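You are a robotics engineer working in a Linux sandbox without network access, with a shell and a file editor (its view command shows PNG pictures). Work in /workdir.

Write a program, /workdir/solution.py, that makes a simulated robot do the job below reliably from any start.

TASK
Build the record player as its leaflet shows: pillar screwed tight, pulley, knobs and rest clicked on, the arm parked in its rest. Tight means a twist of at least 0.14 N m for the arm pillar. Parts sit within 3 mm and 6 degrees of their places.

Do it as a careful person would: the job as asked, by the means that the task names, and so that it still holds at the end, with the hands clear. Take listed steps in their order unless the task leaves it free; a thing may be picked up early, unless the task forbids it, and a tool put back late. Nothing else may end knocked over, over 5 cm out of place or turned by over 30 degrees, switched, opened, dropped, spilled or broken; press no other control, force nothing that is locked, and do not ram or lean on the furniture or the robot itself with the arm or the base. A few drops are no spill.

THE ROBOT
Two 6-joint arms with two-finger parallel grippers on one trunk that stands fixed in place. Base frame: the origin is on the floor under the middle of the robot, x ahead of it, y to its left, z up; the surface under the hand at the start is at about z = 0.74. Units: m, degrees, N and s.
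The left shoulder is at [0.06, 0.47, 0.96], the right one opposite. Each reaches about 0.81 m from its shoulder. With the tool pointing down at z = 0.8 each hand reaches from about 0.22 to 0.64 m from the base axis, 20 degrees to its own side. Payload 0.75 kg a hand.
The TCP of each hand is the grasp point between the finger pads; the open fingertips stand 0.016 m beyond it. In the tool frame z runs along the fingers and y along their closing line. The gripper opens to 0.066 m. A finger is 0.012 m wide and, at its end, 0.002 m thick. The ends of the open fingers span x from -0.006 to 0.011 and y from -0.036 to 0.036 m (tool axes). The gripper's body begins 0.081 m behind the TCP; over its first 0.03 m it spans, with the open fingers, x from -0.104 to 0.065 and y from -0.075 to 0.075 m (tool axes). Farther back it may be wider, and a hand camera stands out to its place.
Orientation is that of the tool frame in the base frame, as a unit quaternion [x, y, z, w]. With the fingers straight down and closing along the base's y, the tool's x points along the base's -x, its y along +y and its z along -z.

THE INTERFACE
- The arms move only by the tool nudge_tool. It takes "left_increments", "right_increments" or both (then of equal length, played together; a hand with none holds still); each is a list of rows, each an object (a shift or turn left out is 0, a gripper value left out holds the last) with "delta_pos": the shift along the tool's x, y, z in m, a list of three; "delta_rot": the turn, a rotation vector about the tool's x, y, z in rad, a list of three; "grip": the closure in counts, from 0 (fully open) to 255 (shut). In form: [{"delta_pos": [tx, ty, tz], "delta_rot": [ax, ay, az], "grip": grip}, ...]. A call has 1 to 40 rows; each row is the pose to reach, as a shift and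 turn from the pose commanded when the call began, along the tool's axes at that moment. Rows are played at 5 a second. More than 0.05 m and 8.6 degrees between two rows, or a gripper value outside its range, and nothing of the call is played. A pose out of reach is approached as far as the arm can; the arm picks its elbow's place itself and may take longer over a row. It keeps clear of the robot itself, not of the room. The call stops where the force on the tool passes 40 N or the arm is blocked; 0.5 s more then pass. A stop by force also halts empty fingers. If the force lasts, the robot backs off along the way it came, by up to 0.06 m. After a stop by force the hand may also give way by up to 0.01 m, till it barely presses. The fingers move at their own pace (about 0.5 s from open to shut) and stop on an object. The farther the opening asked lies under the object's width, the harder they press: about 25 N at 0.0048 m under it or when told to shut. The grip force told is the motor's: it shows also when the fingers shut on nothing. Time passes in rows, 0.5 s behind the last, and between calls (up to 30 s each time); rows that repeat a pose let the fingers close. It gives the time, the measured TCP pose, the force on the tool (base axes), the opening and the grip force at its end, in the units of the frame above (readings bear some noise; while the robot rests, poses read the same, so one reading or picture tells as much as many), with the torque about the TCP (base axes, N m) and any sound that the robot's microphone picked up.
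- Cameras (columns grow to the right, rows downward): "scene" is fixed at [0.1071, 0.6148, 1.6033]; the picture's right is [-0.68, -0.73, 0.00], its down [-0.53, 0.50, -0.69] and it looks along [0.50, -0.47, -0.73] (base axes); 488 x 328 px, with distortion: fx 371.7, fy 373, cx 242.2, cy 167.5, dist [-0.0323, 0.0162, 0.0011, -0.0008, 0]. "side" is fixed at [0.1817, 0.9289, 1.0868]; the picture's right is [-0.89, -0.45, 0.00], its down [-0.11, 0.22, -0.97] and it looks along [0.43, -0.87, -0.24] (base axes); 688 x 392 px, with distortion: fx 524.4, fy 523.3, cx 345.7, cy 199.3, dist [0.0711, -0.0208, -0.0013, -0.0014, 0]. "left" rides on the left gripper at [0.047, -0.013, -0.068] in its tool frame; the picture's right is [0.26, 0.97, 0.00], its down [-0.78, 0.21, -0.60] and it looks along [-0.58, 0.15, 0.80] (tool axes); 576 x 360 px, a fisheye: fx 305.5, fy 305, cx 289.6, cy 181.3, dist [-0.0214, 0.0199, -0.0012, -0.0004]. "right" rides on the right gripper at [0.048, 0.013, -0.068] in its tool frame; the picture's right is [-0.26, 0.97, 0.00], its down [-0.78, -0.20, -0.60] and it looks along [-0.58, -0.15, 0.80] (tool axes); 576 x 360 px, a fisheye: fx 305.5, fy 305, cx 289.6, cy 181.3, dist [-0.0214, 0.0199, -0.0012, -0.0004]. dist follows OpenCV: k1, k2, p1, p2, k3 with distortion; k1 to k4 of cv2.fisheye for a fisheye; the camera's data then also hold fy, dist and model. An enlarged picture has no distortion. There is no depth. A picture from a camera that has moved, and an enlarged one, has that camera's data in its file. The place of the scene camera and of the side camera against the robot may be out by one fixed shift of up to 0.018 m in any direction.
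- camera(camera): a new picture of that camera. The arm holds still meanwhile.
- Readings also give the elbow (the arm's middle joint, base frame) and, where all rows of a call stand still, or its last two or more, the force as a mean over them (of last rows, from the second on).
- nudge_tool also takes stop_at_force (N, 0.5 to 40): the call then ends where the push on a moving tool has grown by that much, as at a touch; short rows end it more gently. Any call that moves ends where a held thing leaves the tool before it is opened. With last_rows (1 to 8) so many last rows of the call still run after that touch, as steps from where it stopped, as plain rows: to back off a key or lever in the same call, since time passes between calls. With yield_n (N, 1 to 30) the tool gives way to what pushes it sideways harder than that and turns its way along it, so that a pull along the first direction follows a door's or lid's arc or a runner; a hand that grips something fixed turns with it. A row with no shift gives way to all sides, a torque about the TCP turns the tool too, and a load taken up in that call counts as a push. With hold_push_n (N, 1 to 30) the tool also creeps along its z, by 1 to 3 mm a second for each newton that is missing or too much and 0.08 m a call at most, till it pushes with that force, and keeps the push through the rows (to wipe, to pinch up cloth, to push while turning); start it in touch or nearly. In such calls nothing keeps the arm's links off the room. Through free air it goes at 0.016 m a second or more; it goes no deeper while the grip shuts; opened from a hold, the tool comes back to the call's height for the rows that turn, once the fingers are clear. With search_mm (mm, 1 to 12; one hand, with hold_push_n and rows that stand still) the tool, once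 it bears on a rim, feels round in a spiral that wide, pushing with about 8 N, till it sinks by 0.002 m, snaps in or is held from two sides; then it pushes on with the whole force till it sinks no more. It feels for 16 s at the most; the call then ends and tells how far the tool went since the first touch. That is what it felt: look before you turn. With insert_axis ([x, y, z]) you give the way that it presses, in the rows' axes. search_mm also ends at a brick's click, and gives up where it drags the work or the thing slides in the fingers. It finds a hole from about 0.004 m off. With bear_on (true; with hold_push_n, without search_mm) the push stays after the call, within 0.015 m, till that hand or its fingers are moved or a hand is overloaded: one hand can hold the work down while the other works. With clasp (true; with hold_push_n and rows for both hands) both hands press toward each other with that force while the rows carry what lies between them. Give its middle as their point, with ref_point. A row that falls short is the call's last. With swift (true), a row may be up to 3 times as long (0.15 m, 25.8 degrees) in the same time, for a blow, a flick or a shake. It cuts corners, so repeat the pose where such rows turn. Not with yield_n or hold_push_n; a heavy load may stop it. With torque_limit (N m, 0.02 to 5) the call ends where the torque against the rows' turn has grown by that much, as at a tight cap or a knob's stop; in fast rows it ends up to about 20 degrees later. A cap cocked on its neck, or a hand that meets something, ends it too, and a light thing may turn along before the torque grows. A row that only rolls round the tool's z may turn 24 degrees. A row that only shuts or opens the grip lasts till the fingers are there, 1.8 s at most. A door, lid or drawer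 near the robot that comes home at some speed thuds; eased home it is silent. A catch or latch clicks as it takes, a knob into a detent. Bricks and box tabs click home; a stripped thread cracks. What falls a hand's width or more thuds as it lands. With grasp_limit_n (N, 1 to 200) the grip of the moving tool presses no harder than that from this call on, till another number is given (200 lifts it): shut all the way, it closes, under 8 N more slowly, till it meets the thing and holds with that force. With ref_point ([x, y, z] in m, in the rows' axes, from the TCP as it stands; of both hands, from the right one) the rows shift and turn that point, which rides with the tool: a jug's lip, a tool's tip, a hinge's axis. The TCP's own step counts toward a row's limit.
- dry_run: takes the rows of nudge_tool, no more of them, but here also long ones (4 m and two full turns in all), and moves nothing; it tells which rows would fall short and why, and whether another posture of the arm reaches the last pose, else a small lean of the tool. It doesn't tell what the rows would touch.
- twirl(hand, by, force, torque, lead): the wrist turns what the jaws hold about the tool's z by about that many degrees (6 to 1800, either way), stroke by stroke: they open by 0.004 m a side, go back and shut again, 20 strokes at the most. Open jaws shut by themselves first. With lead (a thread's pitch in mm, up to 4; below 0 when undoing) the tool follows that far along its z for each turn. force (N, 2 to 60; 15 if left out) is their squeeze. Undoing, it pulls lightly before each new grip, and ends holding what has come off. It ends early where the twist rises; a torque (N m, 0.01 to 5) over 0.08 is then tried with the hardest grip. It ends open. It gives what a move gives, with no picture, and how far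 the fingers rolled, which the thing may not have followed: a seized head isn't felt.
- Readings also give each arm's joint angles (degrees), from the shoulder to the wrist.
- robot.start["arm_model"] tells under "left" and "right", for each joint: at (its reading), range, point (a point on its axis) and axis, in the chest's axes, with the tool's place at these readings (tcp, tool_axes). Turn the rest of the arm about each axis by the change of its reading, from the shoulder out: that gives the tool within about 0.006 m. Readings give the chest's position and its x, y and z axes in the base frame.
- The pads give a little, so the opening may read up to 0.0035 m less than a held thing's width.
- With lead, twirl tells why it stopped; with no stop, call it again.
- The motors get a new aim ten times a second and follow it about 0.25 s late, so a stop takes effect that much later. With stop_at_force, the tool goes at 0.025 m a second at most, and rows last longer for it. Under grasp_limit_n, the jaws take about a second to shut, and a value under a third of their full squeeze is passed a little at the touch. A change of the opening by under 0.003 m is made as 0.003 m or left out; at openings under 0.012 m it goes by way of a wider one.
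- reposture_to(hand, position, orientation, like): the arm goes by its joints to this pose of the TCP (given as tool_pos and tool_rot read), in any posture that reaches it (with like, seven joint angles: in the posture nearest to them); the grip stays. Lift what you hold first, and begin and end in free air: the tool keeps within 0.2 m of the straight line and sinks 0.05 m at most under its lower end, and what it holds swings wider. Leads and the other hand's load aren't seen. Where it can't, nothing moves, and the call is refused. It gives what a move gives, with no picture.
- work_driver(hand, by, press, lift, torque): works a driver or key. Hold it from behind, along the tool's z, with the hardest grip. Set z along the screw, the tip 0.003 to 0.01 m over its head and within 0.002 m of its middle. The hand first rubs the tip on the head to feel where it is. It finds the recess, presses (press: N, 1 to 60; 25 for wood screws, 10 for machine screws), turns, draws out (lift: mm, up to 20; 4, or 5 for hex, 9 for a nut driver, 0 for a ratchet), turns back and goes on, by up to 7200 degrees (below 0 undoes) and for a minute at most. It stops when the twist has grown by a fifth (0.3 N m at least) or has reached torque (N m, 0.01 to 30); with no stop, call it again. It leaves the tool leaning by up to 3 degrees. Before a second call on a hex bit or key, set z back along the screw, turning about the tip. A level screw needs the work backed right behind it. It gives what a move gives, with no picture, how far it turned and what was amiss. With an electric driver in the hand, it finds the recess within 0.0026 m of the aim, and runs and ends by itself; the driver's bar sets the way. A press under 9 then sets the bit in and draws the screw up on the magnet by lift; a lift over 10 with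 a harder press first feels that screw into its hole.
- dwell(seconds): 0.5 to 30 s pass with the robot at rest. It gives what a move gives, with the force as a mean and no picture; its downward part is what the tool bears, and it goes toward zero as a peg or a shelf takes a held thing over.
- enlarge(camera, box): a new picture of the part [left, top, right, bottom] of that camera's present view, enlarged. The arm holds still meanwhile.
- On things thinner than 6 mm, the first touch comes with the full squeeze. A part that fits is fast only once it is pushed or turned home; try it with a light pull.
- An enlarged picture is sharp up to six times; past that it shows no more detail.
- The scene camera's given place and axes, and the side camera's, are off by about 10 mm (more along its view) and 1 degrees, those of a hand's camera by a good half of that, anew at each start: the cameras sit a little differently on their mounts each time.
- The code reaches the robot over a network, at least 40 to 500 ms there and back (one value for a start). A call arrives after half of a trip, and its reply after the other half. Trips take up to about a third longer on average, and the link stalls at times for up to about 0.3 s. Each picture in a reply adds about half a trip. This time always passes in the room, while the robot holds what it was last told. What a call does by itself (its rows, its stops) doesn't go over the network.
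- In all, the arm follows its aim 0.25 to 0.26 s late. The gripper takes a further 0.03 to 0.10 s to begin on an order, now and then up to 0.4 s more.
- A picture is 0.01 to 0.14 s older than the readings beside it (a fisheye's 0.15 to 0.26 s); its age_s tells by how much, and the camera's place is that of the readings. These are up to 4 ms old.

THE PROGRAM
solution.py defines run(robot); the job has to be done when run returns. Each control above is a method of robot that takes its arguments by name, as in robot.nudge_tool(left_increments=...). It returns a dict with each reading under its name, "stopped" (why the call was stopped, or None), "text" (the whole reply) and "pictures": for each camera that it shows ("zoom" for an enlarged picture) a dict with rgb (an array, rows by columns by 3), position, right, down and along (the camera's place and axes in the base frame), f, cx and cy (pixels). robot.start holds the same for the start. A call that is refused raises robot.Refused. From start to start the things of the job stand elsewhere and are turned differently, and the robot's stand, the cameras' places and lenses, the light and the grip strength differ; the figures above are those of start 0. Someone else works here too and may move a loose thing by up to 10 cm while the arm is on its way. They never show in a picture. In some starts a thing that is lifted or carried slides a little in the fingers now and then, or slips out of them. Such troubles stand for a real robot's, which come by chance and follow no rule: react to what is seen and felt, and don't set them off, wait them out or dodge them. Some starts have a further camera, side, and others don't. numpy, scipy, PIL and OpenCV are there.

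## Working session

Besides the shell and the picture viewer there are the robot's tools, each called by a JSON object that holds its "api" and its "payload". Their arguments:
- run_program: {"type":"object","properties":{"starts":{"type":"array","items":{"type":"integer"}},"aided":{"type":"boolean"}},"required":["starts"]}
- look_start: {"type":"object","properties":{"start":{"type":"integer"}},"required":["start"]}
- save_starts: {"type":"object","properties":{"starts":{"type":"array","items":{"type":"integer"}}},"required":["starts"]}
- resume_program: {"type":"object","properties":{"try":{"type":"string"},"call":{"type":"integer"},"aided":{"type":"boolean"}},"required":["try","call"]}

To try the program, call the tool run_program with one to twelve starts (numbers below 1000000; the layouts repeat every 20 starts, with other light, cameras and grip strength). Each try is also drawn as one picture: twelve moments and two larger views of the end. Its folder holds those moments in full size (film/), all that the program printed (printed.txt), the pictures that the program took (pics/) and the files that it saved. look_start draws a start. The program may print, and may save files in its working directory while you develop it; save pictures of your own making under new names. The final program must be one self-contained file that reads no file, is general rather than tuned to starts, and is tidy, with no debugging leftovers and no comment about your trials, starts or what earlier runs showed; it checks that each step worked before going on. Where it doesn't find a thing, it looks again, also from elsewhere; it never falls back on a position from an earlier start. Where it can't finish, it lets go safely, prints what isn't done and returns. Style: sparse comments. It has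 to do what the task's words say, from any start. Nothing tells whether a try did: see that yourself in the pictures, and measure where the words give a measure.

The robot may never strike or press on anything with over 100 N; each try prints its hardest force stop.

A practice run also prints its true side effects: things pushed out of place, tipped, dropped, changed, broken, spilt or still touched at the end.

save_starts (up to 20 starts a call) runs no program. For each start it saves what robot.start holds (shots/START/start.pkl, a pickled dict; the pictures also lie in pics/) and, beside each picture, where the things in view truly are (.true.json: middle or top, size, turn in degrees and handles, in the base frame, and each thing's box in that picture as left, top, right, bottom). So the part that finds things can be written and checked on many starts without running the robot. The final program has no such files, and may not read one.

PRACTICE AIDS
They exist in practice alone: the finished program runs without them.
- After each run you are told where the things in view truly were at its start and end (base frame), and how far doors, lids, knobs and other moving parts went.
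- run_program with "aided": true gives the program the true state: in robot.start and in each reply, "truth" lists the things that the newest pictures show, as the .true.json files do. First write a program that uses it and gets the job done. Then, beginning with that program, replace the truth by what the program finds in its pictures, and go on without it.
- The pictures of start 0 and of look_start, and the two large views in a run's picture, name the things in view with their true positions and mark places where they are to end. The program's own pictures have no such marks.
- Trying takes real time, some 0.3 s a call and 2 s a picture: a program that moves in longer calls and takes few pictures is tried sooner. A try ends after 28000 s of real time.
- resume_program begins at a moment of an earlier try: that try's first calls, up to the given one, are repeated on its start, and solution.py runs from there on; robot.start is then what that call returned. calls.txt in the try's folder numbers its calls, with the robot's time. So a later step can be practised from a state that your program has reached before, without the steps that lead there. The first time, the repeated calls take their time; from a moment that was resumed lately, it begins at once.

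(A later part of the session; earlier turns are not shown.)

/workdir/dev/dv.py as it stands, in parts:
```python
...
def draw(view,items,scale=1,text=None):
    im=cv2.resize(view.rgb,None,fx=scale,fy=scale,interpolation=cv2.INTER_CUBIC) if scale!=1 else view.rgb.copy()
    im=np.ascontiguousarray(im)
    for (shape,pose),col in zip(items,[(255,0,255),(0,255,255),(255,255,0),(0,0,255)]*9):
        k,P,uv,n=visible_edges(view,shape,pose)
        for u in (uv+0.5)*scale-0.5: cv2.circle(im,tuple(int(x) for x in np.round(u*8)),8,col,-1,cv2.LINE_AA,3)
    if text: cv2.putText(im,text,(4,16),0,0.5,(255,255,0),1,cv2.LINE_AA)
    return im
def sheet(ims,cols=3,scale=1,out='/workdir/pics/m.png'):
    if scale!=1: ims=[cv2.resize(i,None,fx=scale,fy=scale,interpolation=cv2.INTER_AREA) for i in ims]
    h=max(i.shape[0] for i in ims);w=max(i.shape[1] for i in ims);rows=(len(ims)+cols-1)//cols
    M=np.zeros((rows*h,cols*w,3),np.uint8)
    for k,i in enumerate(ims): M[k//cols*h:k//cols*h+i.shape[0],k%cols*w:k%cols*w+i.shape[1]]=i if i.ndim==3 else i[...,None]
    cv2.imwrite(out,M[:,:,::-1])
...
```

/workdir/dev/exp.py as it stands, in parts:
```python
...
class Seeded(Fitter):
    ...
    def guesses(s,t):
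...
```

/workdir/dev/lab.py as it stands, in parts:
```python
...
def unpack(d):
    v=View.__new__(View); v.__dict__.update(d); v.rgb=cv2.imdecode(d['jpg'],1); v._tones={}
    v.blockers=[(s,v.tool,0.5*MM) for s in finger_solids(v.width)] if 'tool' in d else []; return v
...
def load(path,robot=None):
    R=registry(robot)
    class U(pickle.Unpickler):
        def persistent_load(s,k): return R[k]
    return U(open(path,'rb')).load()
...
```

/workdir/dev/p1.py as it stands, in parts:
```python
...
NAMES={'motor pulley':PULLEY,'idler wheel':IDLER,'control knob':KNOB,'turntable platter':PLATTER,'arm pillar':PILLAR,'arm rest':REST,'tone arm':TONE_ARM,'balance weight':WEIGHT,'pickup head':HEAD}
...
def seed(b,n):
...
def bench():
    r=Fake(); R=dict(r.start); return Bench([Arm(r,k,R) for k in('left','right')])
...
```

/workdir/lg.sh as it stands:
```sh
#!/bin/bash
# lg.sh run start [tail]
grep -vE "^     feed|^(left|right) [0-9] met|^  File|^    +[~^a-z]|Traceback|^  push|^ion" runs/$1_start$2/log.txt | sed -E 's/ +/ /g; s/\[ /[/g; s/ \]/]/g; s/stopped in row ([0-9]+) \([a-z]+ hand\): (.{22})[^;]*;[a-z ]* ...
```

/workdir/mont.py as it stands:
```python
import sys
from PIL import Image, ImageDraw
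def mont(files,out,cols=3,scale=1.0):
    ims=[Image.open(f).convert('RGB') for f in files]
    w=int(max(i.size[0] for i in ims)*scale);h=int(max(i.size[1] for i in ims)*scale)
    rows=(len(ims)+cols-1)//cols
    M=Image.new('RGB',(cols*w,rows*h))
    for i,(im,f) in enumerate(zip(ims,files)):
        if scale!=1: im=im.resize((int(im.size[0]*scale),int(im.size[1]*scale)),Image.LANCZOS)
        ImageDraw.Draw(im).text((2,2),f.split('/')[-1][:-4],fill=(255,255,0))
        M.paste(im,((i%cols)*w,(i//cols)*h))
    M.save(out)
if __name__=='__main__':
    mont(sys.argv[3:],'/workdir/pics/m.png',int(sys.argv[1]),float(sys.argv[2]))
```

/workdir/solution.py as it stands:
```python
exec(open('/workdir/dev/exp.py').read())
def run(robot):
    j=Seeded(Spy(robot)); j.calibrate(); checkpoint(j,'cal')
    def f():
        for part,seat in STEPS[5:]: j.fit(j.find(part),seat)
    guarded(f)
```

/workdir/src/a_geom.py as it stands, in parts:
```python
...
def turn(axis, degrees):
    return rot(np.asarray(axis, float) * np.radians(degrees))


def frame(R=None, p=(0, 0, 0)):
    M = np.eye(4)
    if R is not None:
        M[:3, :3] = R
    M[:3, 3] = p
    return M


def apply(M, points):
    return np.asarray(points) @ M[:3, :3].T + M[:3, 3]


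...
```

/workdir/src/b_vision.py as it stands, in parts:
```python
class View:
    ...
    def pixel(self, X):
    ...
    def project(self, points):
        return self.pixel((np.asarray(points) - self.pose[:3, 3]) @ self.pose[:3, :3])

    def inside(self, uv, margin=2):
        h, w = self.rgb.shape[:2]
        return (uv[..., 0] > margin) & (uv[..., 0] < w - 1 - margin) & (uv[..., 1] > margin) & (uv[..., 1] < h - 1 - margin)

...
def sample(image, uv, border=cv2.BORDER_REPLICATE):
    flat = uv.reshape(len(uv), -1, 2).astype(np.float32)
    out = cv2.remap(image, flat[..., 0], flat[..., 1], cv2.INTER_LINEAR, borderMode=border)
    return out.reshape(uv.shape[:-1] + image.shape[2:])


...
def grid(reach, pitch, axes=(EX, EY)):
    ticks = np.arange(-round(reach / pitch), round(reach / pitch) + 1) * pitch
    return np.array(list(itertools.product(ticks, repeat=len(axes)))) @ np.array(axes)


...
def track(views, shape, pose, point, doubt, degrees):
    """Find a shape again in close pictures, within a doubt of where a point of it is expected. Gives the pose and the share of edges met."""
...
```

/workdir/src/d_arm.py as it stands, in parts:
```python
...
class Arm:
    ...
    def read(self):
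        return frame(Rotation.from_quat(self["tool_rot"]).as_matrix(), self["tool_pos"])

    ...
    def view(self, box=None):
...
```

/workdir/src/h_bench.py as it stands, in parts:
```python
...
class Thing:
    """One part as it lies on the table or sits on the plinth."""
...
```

```bash
cd /workdir; for s in 3 19; do echo "=== $s"; ./lg.sh 019 $s 300 | sed -n '/SEAT pillar/,$p' | grep -v "^== CK\|^held\|^at grasp\|^pregr" | cut -c1-140; done; grep -h "push" runs/019_start3/log.txt runs/019_start19/log.txt | sed -E 's/ +/ /g' | cut -c1-130 | head -30
```

```text
=== 3
=== 19
SEAT pillar [80.4 55.2 0.8] [0.1 0.2 0.8] 0.8 deg
locate arm rest met 0.79 [16.1 0.7 43.1] [-102.3 -101.4 40.9] [21, 22]
plan arm rest right stage [0.409 -0.278 0.757] z90 cost 0.0 0.1 5.1 w14/22 tilt 1 0
locate arm rest met 0.82 [0.2 0.8 0.3] [-0. 0.5 -1.4] [26, 27]
plan arm rest right stage [0.505 -0.345 0.75] z0 cost 0.7 1.3 1.5 w14/22 tilt 37 53
locate arm rest met 0.74 [-0.7 0.7 0.5] [0. 0.2 2.7] [31, 32]
plan arm rest right goal cost 0.0 0.0 0.0 w14/22 tilt 0 1
plinth met 0.73 [-0. -0.8 0.4] [0.5 -0.1 1.] [36]
aim met 0.78 [0.3 0.4 -1.6] [-0.4 -0.4 -1.6] [0. -0. -0.] [37, 38]
 fed left 4.7 side [-0.1 -0.2 0.] ang 0.2 F [0. 0.4 1.2] T [-0.06 0.09 -0.01] w 0.0129 270
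locate arm rest met 0.77 [-0.6 0.4 0.2] [0.6 0.1 0.9] [39, 40]
plinth met 0.70 [0.5 0.8 -0.2] [-0.2 0.1 -0.8] [41]
SEAT arm rest [80.2 -22.2 0.3] [-0.1 -0.1 0.3] 1.5 deg
locate tone arm met 0.53 [-5.5 -5.5 -13.8] [-7.8 9.5 0.4] [42, 43]
plan tone arm right goal cost 1.0 0.4 0.0 w22/30 tilt 7 7
plinth met 0.65 [-0.4 -0.4 -0.4] [-0.4 0.3 -0.] [47]
aim met 0.81 [0.1 0.1 -0.4] [-0.1 -0.1 -0.6] [-0. -0.1 -0.] [48, 49]
 fed left 7.9 side [1.5 0.3 0.] ang 0.5 F [-1.8 -1.1 1.1] T [-0.08 0. 0.02] w 0.0189 heard: snap 319
locate tone arm met 0.80 [0.2 1.5 16.] [6.5 -1.4 0.7] [50, 51]
plinth met 0.68 [0.6 0.6 0.2] [0.2 -0.2 -0.] [52]
SEAT tone arm [80. 58.3 42.3] [-0.3 3.3 10.3] 7.2 deg
locate balance weight met 0.76 [-0.8 0.6 -3.6] [-1.3 -0.4 -0.] [53, 54]
plan balance weight right goal cost 0.0 0.0 0.0 w23/31 tilt 6 1
plinth met 0.68 [-0.4 0. 0.3] [0.2 0.1 0.1] [58]
aim met 0.77 [-1.2 -0.9 2.5] [1.1 1.4 1.5] [1.3 -0. -0.3] [59, 60]
 fed left 25.2 side [-0.4 -0. 0.] ang 0.6 F [-1.9 -1.6 -0.6] T [0.03 -0.04 -0.03] w 0.0224 368
n f
<run_path>.Trouble: the balance weight is out of reach

 push 3 left 1.6 side [-1.4 0.5 0. ] ang 0.4 F [-2.5 -1.7 8.7] T [-0.15 0.19 -0.02] w 0.0129 448
 push 3 left 1.6 side [-1.5 0.5 0. ] ang 0.4 F [-2.7 -2.4 9.3] T [-0.17 0.2 -0.03] w 0.0129 449
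 push 6 left 1.4 side [-1.5 0.5 0. ] ang 0.5 F [-2.1 -2.1 12.9] T [-0.24 0.12 -0.01] w 0.0129 450
 push 9 left 1.3 side [-1.6 0.4 0. ] ang 0.8 F [-1.2 -1.5 15.5] T [-0.18 0.17 0.02] w 0.0129 451
 push 13 left 0.5 side [-1.3 0.5 0. ] ang 0.7 F [-1.4 -1.9 18.4] T [-0.22 0.21 0.01] w 0.0129 heard: snap 452
 push 3 left 2.6 side [-0.1 -0.4 0. ] ang 0.2 F [0.1 0.7 6.8] T [-0.14 0.08 -0.03] w 0.0129 271
 push 3 left 2.5 side [-0.1 -0.4 0. ] ang 0.2 F [-1.4 -1.1 10.6] T [-0.2 0.13 -0.08] w 0.0129 272
 push 6 left 2.4 side [-0.3 -0.3 -0. ] ang 0.3 F [-2.7 -1.9 12.3] T [-0.07 0.01 -0.02] w 0.0129 273
 push 9 left 2.3 side [-0.3 -0.4 -0. ] ang 0.5 F [-0.7 -1.1 15.3] T [-0.18 0.11 -0.01] w 0.0129 274
 push 13 left 1.3 side [-0.5 0.4 -0. ] ang 0.5 F [-2.1 -3.5 18.6] T [ 0.01 0.07 -0.02] w 0.0129 heard: snap 275
 push 3 left 4.6 side [ 1.4 -0.1 0. ] ang 0.5 F [0.3 1. 1.2] T [-0.08 0.06 -0.03] w 0.0189 320
 push 3 left 1.2 side [ 0.9 -0.3 0. ] ang 0.4 F [0. 0.5 0.9] T [-0.08 0.05 0. ] w 0.0189 321
 push 3 left -0.9 side [0.6 0.7 0. ] ang 0.4 F [0.3 0.4 1.2] T [-0.03 0.09 -0.02] w 0.0189 322
 push 3 left -1.8 side [0.3 1.5 0. ] ang 0.4 F [1.1 0.4 1.2] T [ 0. 0.06 -0.02] w 0.0189 323
 push 6 left -4.1 side [0.3 2.3 0. ] ang 0.7 F [1.6 0.4 0.7] T [-0.03 0.11 -0.04] w 0.0185 324
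 push 6 left -4.6 side [0.3 2.4 0. ] ang 0.7 F [-1.8 -0.7 5. ] T [ 0.01 -0.01 -0.03] w 0.0185 325
 push 9 left -4.7 side [0.1 2.5 0. ] ang 0.9 F [-0.6 1.8 9.3] T [-0.06 0.08 0.01] w 0.0185 326
 push 3 left 16.9 side [ 4.3 -0.1 -2.3] ang 0.8 F [-3.1 -2.4 -0.1] T [ 0.05 -0.01 0.03] w 0.0224 369
 push 3 left 11.4 side [ 7.4 -0.2 -3.9] ang 1.1 F [-1.3 -2. 0. ] T [-0.02 -0.02 -0.01] w 0.0224 370
 push 3 left 8.5 side [ 7.9 -0.4 -5.1] ang 1.0 F [-0.4 -2.7 0.4] T [-0.02 -0.01 -0.03] w 0.0224 371
 push 3 left 6.5 side [ 6.9 -0.5 -5.6] ang 1.3 F [-1.6 -4.8 -1.1] T [ 0.03 0. -0.05] w 0.0224 372
 push 3 left 4.4 side [ 6.8 -0.5 -5.4] ang 1.4 F [-2.3 -4.6 0. ] T [-0.01 -0.07 0.01] w 0.0224 373
 push 3 left 3.7 side [ 6.9 -0.4 -4.9] ang 1.5 F [-2.4 -5.6 -0.8] T [-0.02 0. -0.06] w 0.0224 374
 push 6 left 1.8 side [ 7.5 -0.3 -4.8] ang 2.0 F [ 0.6 -6.3 -0.9] T [-0.19 -0.02 -0.06] w 0.0224 375
 push 6 left 0.6 side [ 7.6 -0.4 -5.1] ang 2.7 F [ 0. -6.7 -1.1] T [-0.2 0.02 -0.05] w 0.0224 376
 push 6 left -1.3 side [ 6.7 -0.5 -5.4] ang 3.3 F [ 2.6 -2.7 -0.7] T [-0.3 0.03 -0.07] w 0.0224 377
 push 6 left -13.2 side [16.6 -0.2 -7.1] ang 2.6 F [-1.4 -1.2 -1.4] T [-0.03 -0.03 -0.01] w 0.0224 378
 push 6 left -24.3 side [26.2 0. -9. ] ang 2.6 F [-0.2 -0.2 -0.5] T [-0.13 0.03 0.04] w 0.0224 379
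 push 6 left -34.5 side [ 34.7 0.2 -11. ] ang 3.5 F [ 0.3 -0.3 -2. ] T [-0.03 -0.03 -0.01] w 0.0224 380
 push 6 left -44.0 side [ 43.4 0.4 -12.4] ang 4.4 F [ 1. 1. -0.7] T [-0.1 0.02 -0.02] w 0.0224 381
```

```bash
cd /workdir; ./lg.sh 019 3 8; python mont.py 4 0.55 runs/019_start19/v_04[2345].jpg runs/019_start19/v_05[0139].jpg
```

```text
at grasp True [-0.3 1.6 -0.1] [0.5 0.9 -0.2]
held met 0.76 [-0.5 -0.4 -0.4] [-1.4 3.5 0.3] mid [-12.2 2.6 12.6] w 0.0068 29
== CK picked call 478 t 747 cpu 29
held met 0.80 [-0.7 0. -0.2] [0.6 1. -0.1] mid [-12.6 2.2 13.5] w 0.0068 30
plinth met 0.91 [-0.4 -0.3 0.1] [-0.2 0.2 -0.] [31]
aim met 0.00 [0. 0. 0.] [0. 0. 0.] [-0. 0. -0.] [32, 33]
<run_path>.Trouble: the place for the tone arm does not show
```

View /workdir/pics/m.png

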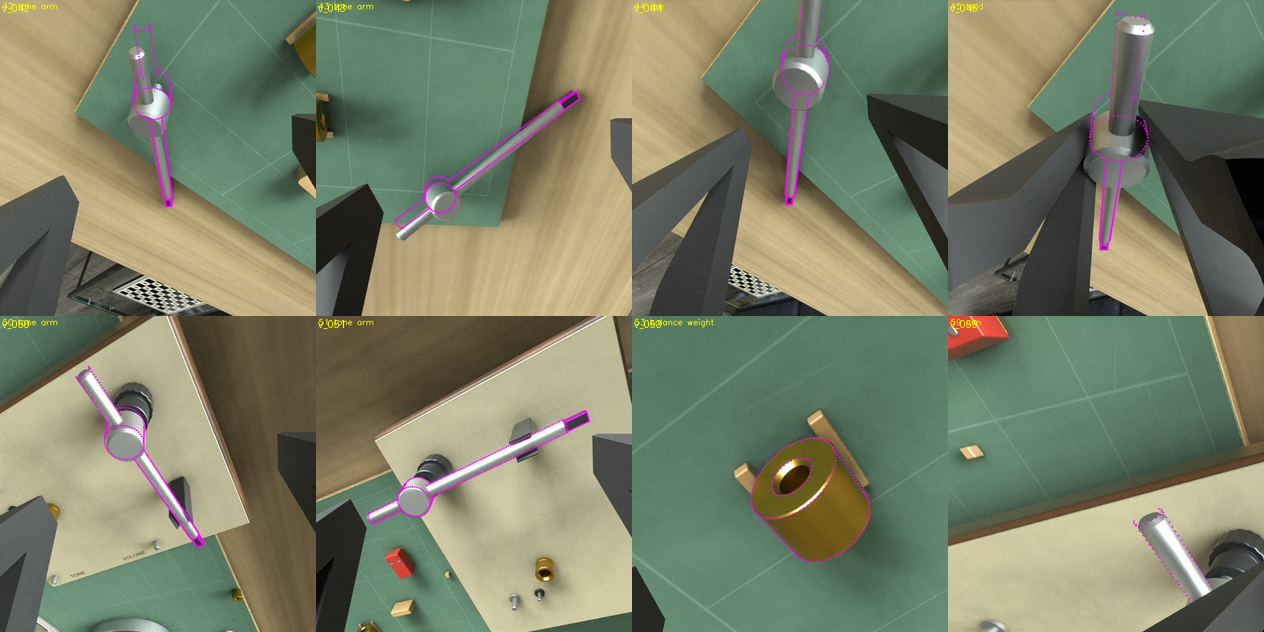

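```bash
cd /workdir; ls runs | grep 007; cat runs/007_start20/solution.py | head -60; cat > /tmp/a.py <<'E'
exec(open('/workdir/dev/exp.py').read())
D=pickle.load(open('/workdir/runs/007_start22/data.pkl','rb'))
print(D.keys()); print([(t,s) for t,s,v in D['log']]); print(D['things'][0] if D['things'] else None)
V=[unpack(v) for t,s,v in D['log'] if t=='survey']
sheet([v.rgb for v in V],4,0.55)
E
python /tmp/a.py
```

```text
007_start20
007_start21
007_start22
007_start23
007_start24
007_start25
007_start26
007_start27
007_start28
007_start32
exec(open('/workdir/dev/lab.py').read())
def run(robot):
    R=dict(robot.start); A={s:Arm(robot,s,R) for s in('left','right')}; tr=truth(robot); log=[]
    P=calibrate(robot,A,log); print(tr['player plinth'],R['t'],time.process_time())
    cloud=np.vstack([finger_cloud(0.066),body_cloud(0.066)])
    things=[t for n,l in tr.items() for t in l if n not in('player plinth','green work board','record player kit leaflet')]
    done=set()
    for a in A.values():
        for x,y in [(0.42,0.5),(0.63,0.5),(0.63,0.28),(0.42,0.28),(0.42,0.06),(0.63,0.06)]:
            p=np.array([x,y*a.sign,0.75]); Ps,tilt,yaw=viewpoints(a,p,0.32,yaws=(0,)); 
            ray=unit(p-(Ps@a.mount)[:,:3,3]); cost=a.strain(Ps)+(1-np.abs(ray[:,2]))*8
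            travel(a,Ps[cost.argmin()]); v=a.view(WIDE); log.append(('survey',a.side,v))
            for i,t in enumerate(things):
                c=np.array(t['centre'])
                if abs(c[0]-x)<0.115 and abs(c[1]-p[1])<0.12 and 'platter' not in t['name']: log.append(('spot%d'%i,a.side,a.zoom(c,0.1 if t['name']=='tone arm' else 0.04)))
        for i,t in enumerate(things):
            c=np.array(t['centre'])
            if c[1]*a.sign<=0: continue
            big=t['name'] in('tone arm','turntable platter')
            for wy in(-50,50):
                Ps,tilt,yaw=viewpoints(a,c,0.22 if big else 0.18); ray=unit(c-(Ps@a.mount)[:,:3,3])
                cost=a.strain(Ps)+((yaw-wy)/30)**2+(ray[:,2]+0.85)**2*30+np.where(lowest(Ps,cloud)>0.82,0,np.inf)
                if np.isfinite(cost.min()): travel(a,Ps[cost.argmin()]); log.append(('near%d'%i,a.side,a.zoom(c,0.11 if big else 0.04)))
        travel(a,park_pose(a))
    for tag,s,v in log: A[s].place(v)
    pickle.dump(dict(log=[(t,s,pack(v)) for t,s,v in log],things=things,truth=tr,plinth=P,cal={s:(a.offsets,a.seat_error,a.mount) for s,a in A.items()}),open('data.pkl','wb'))
    print(R['t'],time.process_time())
dict_keys(['log', 'things', 'truth', 'plinth', 'cal'])
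[('cal', 'left'), ('cal', 'left'), ('cal', 'left'), ('cal', 'left'), ('cal', 'left'), ('cal', 'left'), ('cal', 'right'), ('cal', 'right'), ('cal', 'right'), ('cal', 'right'), ('cal', 'right'), ('cal', 'right'), ('survey', 'left'), ('survey', 'left'), ('survey', 'left'), ('survey', 'left'), ('spot8', 'left'), ('survey', 'left'), ('spot9', 'left'), ('survey', 'left'), ('spot0', 'left'), ('near0', 'left'), ('near0', 'left'), ('near1', 'left'), ('near1', 'left'), ('near8', 'left'), ('near8', 'left'), ('near9', 'left'), ('near9', 'left'), ('survey', 'right'), ('spot6', 'right'), ('survey', 'right'), ('spot3', 'right'), ('spot4', 'right'), ('survey', 'right'), ('spot2', 'right'), ('survey', 'right'), ('spot5', 'right'), ('spot6', 'right'), ('spot7', 'right'), ('survey', 'right'), ('survey', 'right'), ('near2', 'right'), ('near2', 'right'), ('near3', 'right'), ('near3', 'right'), ('near4', 'right'), ('near4', 'right'), ('near5', 'right'), ('near5', 'right'), ('near6', 'right'), ('near6', 'right'), ('near7', 'right'), ('near7', 'right')]
{'name': 'idler wheel', 'centre': [0.544, 0.146, 0.755], 'size': [0.036, 0.035, 0.011], 'yaw': 113.0, 'tilt': 0, 'foot_top_z': [0.75, 0.761]}
```

View /workdir/pics/m.png

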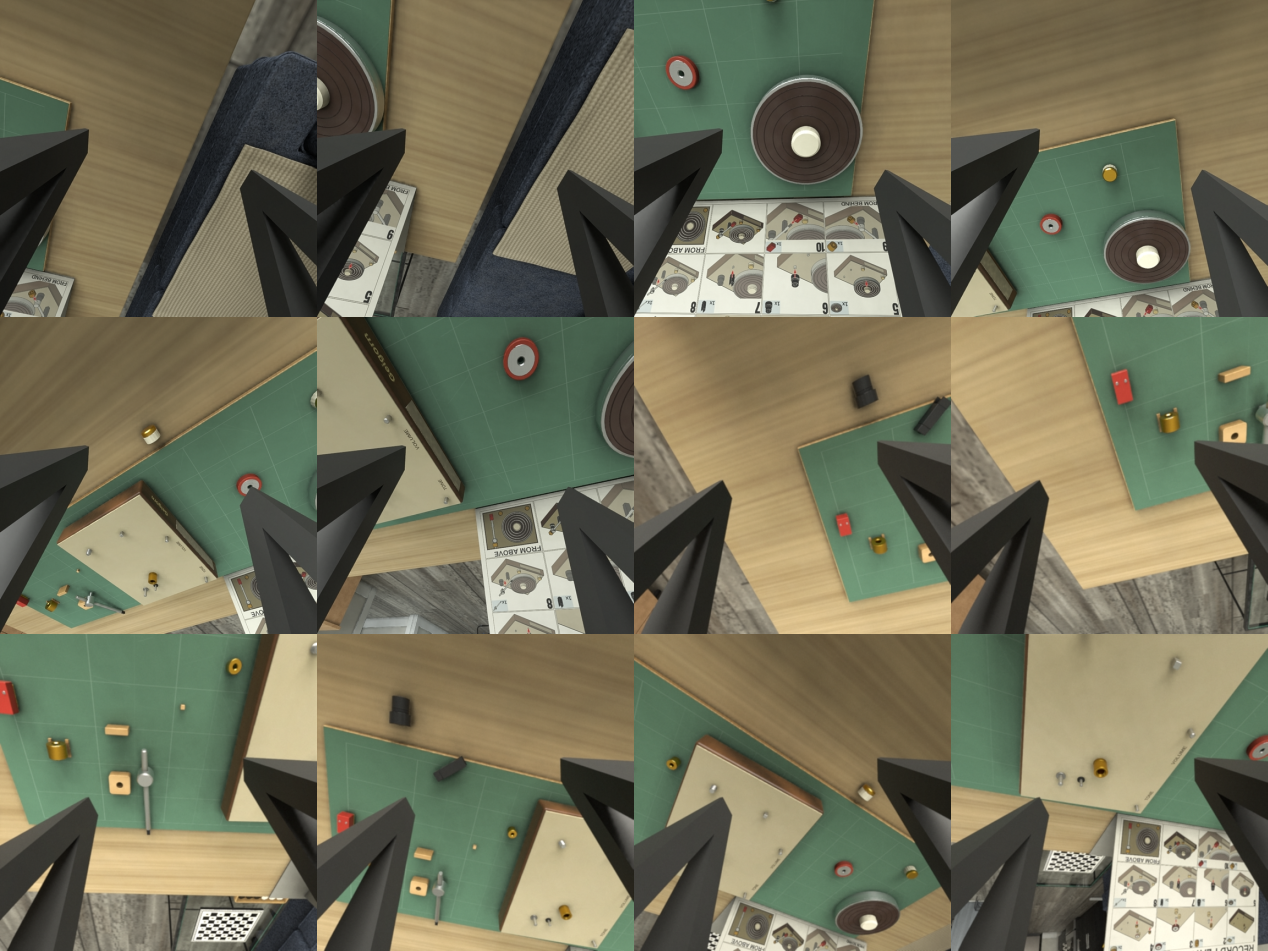

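```bash
cd /workdir; cat > dev/k1.py <<'E'
exec(open('/workdir/dev/exp.py').read())
def render(view,items,codes):
    img=np.zeros(view.rgb.shape[:2],np.uint8); L_=[]
    for shape,pose in items:
        T=inv(view.pose)@pose
        for s in shape.solids:
            X=apply(T,s.corners); L_.append((-norm(X.mean(0)),codes[s.paint],view.pixel(X)))
    for _,c,uv in sorted(L_,key=lambda x:x[0]): cv2.fillConvexPoly(img,cv2.convexHull(np.round(uv*8).astype(np.int32)),c,8,3)
    return img
P=['none','green','wood','cream','brown','black','steel','brass','red','white','yellow']; codes={p:i for i,p in enumerate(P)}
if __name__=='__main__':
  out={}
  for n in list(range(20,29))+[32]:
    try: D=pickle.load(open(f'/workdir/runs/007_start{n}/data.pkl','rb'))
    except Exception as e: print(n,e); continue
    rows=[]
    for side in('left','right'):
        v=[unpack(v) for t,s,v in D['log'] if t=='cal' and s==side][0]
        uv=v.project(apply(D['plinth'],grid(0.06,0.01))); c=np.median(np.log(sample(v.rgb.astype(np.float32),uv[v.inside(uv)][None])[0]+8),0)
        out[n,side]=c; print(n,side,'plate',np.exp(c).round()-8,(c[0]-c[1]).round(2),(c[2]-c[1]).round(2),end=' | ')
    print()
    poses={}
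    for i,t in enumerate(D['things']):
        V=[(s,unpack(v)) for tag,s,v in D['log'] if tag=='near%d'%i]
        if len(V)<2: continue
        p=NAMES[t['name']]; R=turn(EZ,t['yaw'])@turn(EY if p is TONE_ARM and t['tilt']>45 else EX,t['tilt']); th=Thing(p,frame(R,t['centre']-R@p.middle)); th.fresh=True
        pose,met=max((track([v for s,v in V],p.shape,g,p.middle,0.016,8) for g in Seeded.guesses(None,th)),key=lambda f:f[1]); poses[i]=(pose,met)
    out[n]=poses; print({D['things'][i]['name'][-6:]+str(i):round(m,2) for i,(p,m) in poses.items()})
  pickle.dump(out,open('/workdir/dev/k1.pkl','wb'))
E
time python dev/k1.py
```

```text
20 left plate [100.  81.  55.] 0.19 -0.35 | 20 right plate [86. 68. 45.] 0.21 -0.36 | 
{' wheel0': 0.63, 'latter1': 0.81, 'ne arm2': 0.76, 'weight3': 0.51, 'p head4': 0.48, 'pulley5': 0.74, 'pillar6': 0.5, 'm rest7': 0.44, 'l knob8': 0.7, 'l knob9': 0.89}
21 left plate [195. 179. 142.] 0.08 -0.22 | 21 right plate [189. 174. 135.] 0.08 -0.24 | 
{' wheel0': 0.86, 'latter1': 0.85, 'ne arm2': 0.88, 'weight3': 0.87, 'p head4': 0.73, 'pulley5': 0.77, 'pillar6': 0.71, 'm rest7': 0.74, 'l knob8': 0.76, 'l knob9': 0.84}
22 left plate [164. 158. 127.] 0.04 -0.2 | 22 right plate [184. 172. 135.] 0.06 -0.23 | 
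{' wheel0': 0.85, 'latter1': 0.93, 'ne arm2': 0.84, 'weight3': 0.84, 'p head4': 0.77, 'pulley5': 0.86, 'pillar6': 0.66, 'm rest7': 0.78, 'l knob8': 0.94, 'l knob9': 0.86}
23 left plate [182. 178. 146.] 0.02 -0.19 | 23 right plate [170. 166. 136.] 0.02 -0.19 | 
{' wheel0': 0.87, 'latter1': 0.87, 'ne arm2': 0.8, 'weight3': 0.66, 'p head4': 0.81, 'pulley5': 0.88, 'pillar6': 0.52, 'm rest7': 0.55, 'l knob8': 0.72, 'l knob9': 0.71}
24 left plate [202. 178. 136.] 0.12 -0.26 | 24 right plate [181. 168. 133.] 0.07 -0.22 | 
{' wheel0': 0.88, 'latter1': 0.87, 'ne arm2': 0.39, 'weight3': 0.86, 'p head4': 0.76, 'pulley5': 0.89, 'pillar6': 0.77, 'm rest7': 0.82, 'l knob8': 0.88, 'l knob9': 0.88}
25 left plate [190. 174. 139.] 0.08 -0.21 | 25 right plate [189. 173. 135.] 0.08 -0.23 | 
{' wheel0': 0.76, 'latter1': 0.86, 'ne arm2': 0.82, 'weight3': 0.77, 'p head4': 0.69, 'pulley5': 0.9, 'pillar6': 0.74, 'm rest7': 0.8, 'l knob8': 0.86, 'l knob9': 0.85}
26 left plate [165. 158. 126.] 0.04 -0.21 | 26 right plate [158. 143. 110.] 0.09 -0.24 | 
{' wheel0': 0.84, 'latter1': 0.94, 'ne arm2': 0.79, 'weight3': 0.86, 'p head4': 0.73, 'pulley5': 0.88, 'pillar6': 0.68, 'm rest7': 0.75, 'l knob8': 0.93, 'l knob9': 0.88}
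27 left plate [184. 171. 141.] 0.07 -0.18 | 27 right plate [184. 165. 137.] 0.1 -0.18 | 
{' wheel0': 0.78, 'latter1': 0.92, 'ne arm2': 0.82, 'weight3': 0.82, 'p head4': 0.84, 'pillar6': 0.77, 'm rest7': 0.86, 'l knob8': 0.89, 'l knob9': 0.35}
28 left plate [155. 158. 130.] -0.02 -0.18 | 28 right plate [186. 168. 128.] 0.1 -0.26 | 
{' wheel0': 0.89, 'latter1': 0.9, 'ne arm2': 0.68, 'weight3': 0.76, 'p head4': 0.74, 'pulley5': 0.88, 'pillar6': 0.78, 'm rest7': 0.78, 'l knob8': 0.94, 'l knob9': 0.92}
32 [Errno 2] No such file or directory: '/workdir/runs/007_start32/data.pkl'
real	1m13.533s
user	1m11.831s
sys	0m1.248s
```

```bash
cd /workdir; cat > /tmp/a.py <<'E'
exec(open('/workdir/dev/k1.py').read().split("if __name__")[0])
K=pickle.load(open('/workdir/dev/k1.pkl','rb')); ims=[]
import collections
pts=collections.defaultdict(list)
for n in range(20,29):
    D=pickle.load(open(f'/workdir/runs/007_start{n}/data.pkl','rb'))
    for i,(pose,met) in K[n].items():
        p=NAMES[D['things'][i]['name']]
        for k,(s,v) in enumerate([(s,unpack(v)) for tag,s,v in D['log'] if tag=='near%d'%i]):
            if n in(20,23) and k==0 or met<0.4: ims.append(draw(v,[(p.shape,pose)],1,f'{n} {met:.2f}'))
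            if met<0.62 or p is IDLER and 0: continue
            lab=render(v,[(p.shape,pose)],codes); T=np.log(cv2.GaussianBlur(v.rgb.astype(np.float32),(0,0),2)+8)-K[n,s]
            F=np.dstack([T[...,0]-T[...,1],T[...,2]-T[...,1],T.mean(2)])
            for c in np.unique(lab):
                m=cv2.erode((lab==c).astype(np.uint8),np.ones((9,9)))>0
                if c==0: m[300:]=0
                X=F[m]
                if len(X): pts[c].append(X[np.random.randint(len(X),size=150)])
sheet(ims,8,0.27)
cols={0:(90,90,255),4:(120,60,20),5:(0,0,0),6:(0,180,180),7:(220,180,0),8:(255,0,0),9:(255,0,255),10:(0,200,0)}
im=np.full((500,1240,3),255,np.uint8)
for c,X in pts.items():
    X=np.vstack(X); print(P[c],np.percentile(X,(10,50,90),axis=0).T.round(2).tolist())
    for a,b,l in X[:4000]:
        cv2.circle(im,(int(250+a*250),int(120-b*250)),0,cols[c]); cv2.circle(im,(int(1080+b*250),int(100-l*150)),0,cols[c])
for t in np.arange(-1,1.6,.5): cv2.putText(im,'%.1f'%t,(int(250+t*250),495),0,.4,0); cv2.putText(im,'%.1f'%t,(0,int(120-t*250)),0,.4,0); cv2.putText(im,'%.1f'%t,(int(1080+t*250),495),0,.4,0); cv2.putText(im,'%.1f'%(t-1),(690,int(100-(t-1)*150)),0,.4,0)
top=cv2.imread('/workdir/pics/m.png'); cv2.imwrite('/workdir/pics/m.png',np.vstack([top[:,:1240],im[:,:,::-1]]))
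E
python /tmp/a.py
```

```text
none [[-0.34, -0.31, 0.09], [-0.1, 0.01, 0.04], [-0.82, -0.53, -0.18]]
red [[-0.05, 0.75, 0.98], [-0.04, 0.02, 0.14], [-1.02, -0.69, -0.05]]
brown [[0.06, 0.12, 0.15], [0.07, 0.1, 0.16], [-1.16, -0.97, -0.37]]
steel [[-0.18, -0.06, -0.05], [0.09, 0.15, 0.2], [-0.56, -0.2, 0.26]]
white [[-0.13, -0.05, -0.02], [0.04, 0.09, 0.17], [-0.21, 0.22, 0.6]]
black [[-0.16, -0.07, -0.03], [0.1, 0.17, 0.22], [-1.5, -1.21, -0.86]]
brass [[-0.03, 0.2, 0.22], [-0.96, -0.89, -0.6], [-1.2, -0.85, -0.19]]
```

View /workdir/pics/m.png

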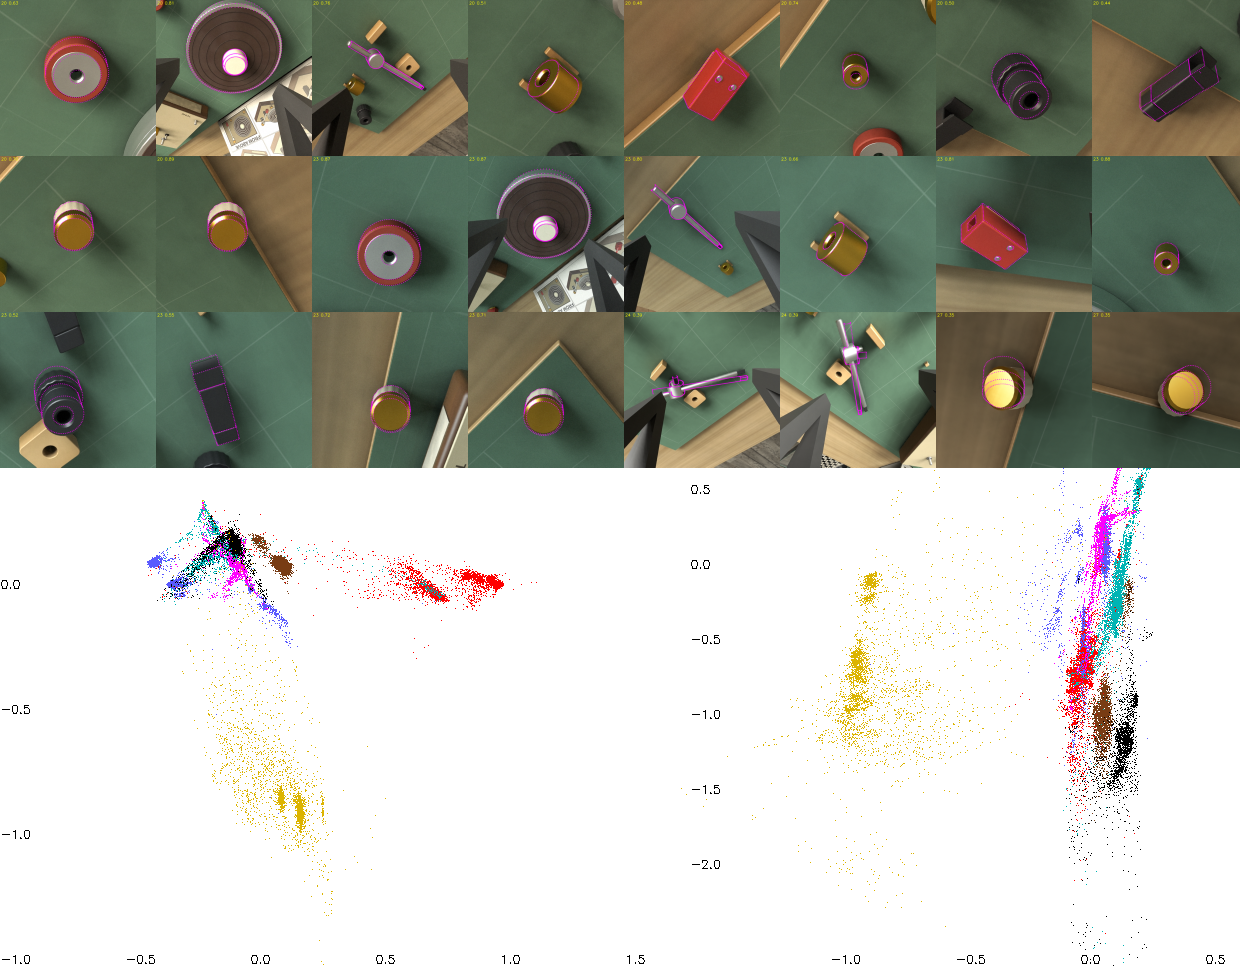

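```bash
cd /workdir; cat > /tmp/a.py <<'E'
exec(open('/workdir/dev/k1.py').read().split("if __name__")[0])
K=pickle.load(open('/workdir/dev/k1.pkl','rb'))
def hues(v):
    T=np.log(cv2.GaussianBlur(v.rgb.astype(np.float32),(0,0),1.5)+4); return np.dstack([T[...,0]-T[...,1],T[...,2]-T[...,1],T[...,1]])
def at_(v,pts):
    uv=v.project(pts); ok=v.inside(uv)&(uv[:,1]<(250 if hasattr(v,'tool') else 999))&(apply(inv(v.pose),pts)[:,2]>0)
    return sample(hues(v),uv[ok][None])[0] if ok.any() else np.zeros((0,3))
for n in range(20,29):
    D=pickle.load(open(f'/workdir/runs/007_start{n}/data.pkl','rb'))
    b=bench(); seed(b,n)
    for s in('left','right'):
        V=[unpack(v) for t,k,v in D['log'] if t in('survey','cal') and k==s]
        X=np.vstack([at_(v,(0.56,0,0.75)+grid(1,0.05)*(0.12,0.35,0)) for v in V]); g=np.median(X[X[:,0]<=np.percentile(X[:,0],35)],0)
        w=np.median(np.vstack([at_(v,(0.29,0,0.74)+grid(1,0.1)*(0.03,0.45,0)) for v in V]),0)-g
        c=np.median(np.vstack([at_(v,apply(b.plinth,grid(0.07,0.01))) for v in V]),0)-g
        acc={}
        for i,(pose,met) in K[n].items():
            p=NAMES[D['things'][i]['name']]
            for k,v in [(k,unpack(v)) for tag,k,v in D['log'] if tag=='near%d'%i and k==s and met>0.42]:
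                lab=render(v,[(p.shape,pose)],codes); F=hues(v)-g
                for cc in np.unique(lab)[1:]: acc.setdefault(P[cc],[]).append(F[cv2.erode((lab==cc).astype(np.uint8),np.ones((7,7)))>0])
        f=lambda x:'%.2f %.2f %.1f'%tuple(x)
        print(n,s[0],'g',f(g),'|wood',f(w),'|cream',f(c),*['|'+k+' '+f(np.median(np.vstack(x),0)) for k,x in sorted(acc.items()) if k not in('brass','red')])
E
python /tmp/a.py | sed 's/0\././g'
```

```text
20 l g -.21 -.25 4.8 |wood .40 -.11 -.4 |cream .31 -.01 .4 |brown .45 .08 -.6 |steel .24 .14 .2 |white .26 .08 .7
20 r g -.19 -.27 4.7 |wood .41 -.11 -.4 |cream .32 -.02 .3 |black .26 .18 -.9 |steel .27 .13 .1 |yellow nan nan nan
21 l g -.24 -.22 4.8 |wood .41 -.10 -.3 |cream .32 -.01 .4 |brown .46 .08 -.7 |steel .26 .14 .1 |white .25 .09 .7
21 r g -.24 -.23 4.8 |wood .41 -.12 -.3 |cream .33 -.01 .4 |black .26 .15 -1.0 |steel .26 .15 .2 |yellow nan nan nan
22 l g -.30 -.21 4.7 |wood .42 -.11 -.1 |cream .34 .00 .4 |brown .48 .08 -.8 |steel .28 .15 .4 |white .31 .07 .6
22 r g -.27 -.23 4.8 |wood .42 -.11 -.2 |cream .34 -.01 .4 |black .28 .15 -.9 |steel .28 .13 .1
23 l g -.30 -.18 4.6 |wood .40 -.11 -.2 |cream .32 -.02 .5 |brown .44 .08 -.6 |steel .25 .14 .3 |white .28 .07 .8
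23 r g -.28 -.16 4.7 |wood .39 -.11 -.2 |cream .31 -.03 .5 |black .23 .17 -.8 |steel .25 .12 .2 |yellow nan nan nan
24 l g -.19 -.25 4.8 |wood .41 -.13 -.5 |cream .32 -.01 .4 |brown .45 .08 -.6 |steel .27 .13 .1 |white .27 .09 .6
24 r g -.24 -.21 4.8 |wood .42 -.14 -.4 |cream .32 -.01 .4 |black .24 .20 -.6 |yellow nan nan nan
25 l g -.23 -.21 4.8 |wood .41 -.11 -.4 |cream .32 -.01 .3 |brown .45 .08 -.7 |steel .26 .14 -.1 |white .25 .10 .6
25 r g -.23 -.23 4.9 |wood .41 -.13 -.4 |cream .32 -.01 .4 |black .25 .18 -1.0 |steel .27 .12 -.1 |yellow .31 -.63 .3
26 l g -.29 -.21 4.8 |wood .42 -.09 -.1 |cream .34 -.01 .2 |black .31 .15 -.9 |brown .47 .09 -.9 |steel .28 .13 .0 |white .31 .08 .4
26 r g -.24 -.24 4.8 |wood .43 -.10 -.1 |cream .34 -.01 .2 |black .27 .18 -.9 |yellow nan nan nan
27 l g -.28 -.19 4.6 |wood .45 -.12 -.1 |cream .35 -.00 .5 |brown .50 .09 -.8 |steel .30 .12 -.1 |white .31 .09 .6
27 r g -.26 -.19 4.7 |wood .45 -.12 -.1 |cream .36 .00 .3 |black .29 .18 -1.2 |steel .30 .12 -.1
28 l g -.36 -.17 4.8 |wood .43 -.10 -.4 |cream .35 -.02 .3 |brown .49 .08 -.8 |steel .29 .14 .3 |white .32 .05 .2
28 r g -.25 -.25 4.8 |wood .43 -.11 -.3 |cream .35 -.02 .2 |black .29 .15 -1.0 |steel .29 .14 .2 |yellow nan nan nan
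numpy/_core/fromnumeric.py:3860: RuntimeWarning: Mean of empty slice.
  return _methods._mean(a, axis=axis, dtype=dtype,
numpy/_core/_methods.py:136: RuntimeWarning: invalid value encountered in divide
  ret = um.true_divide(
```

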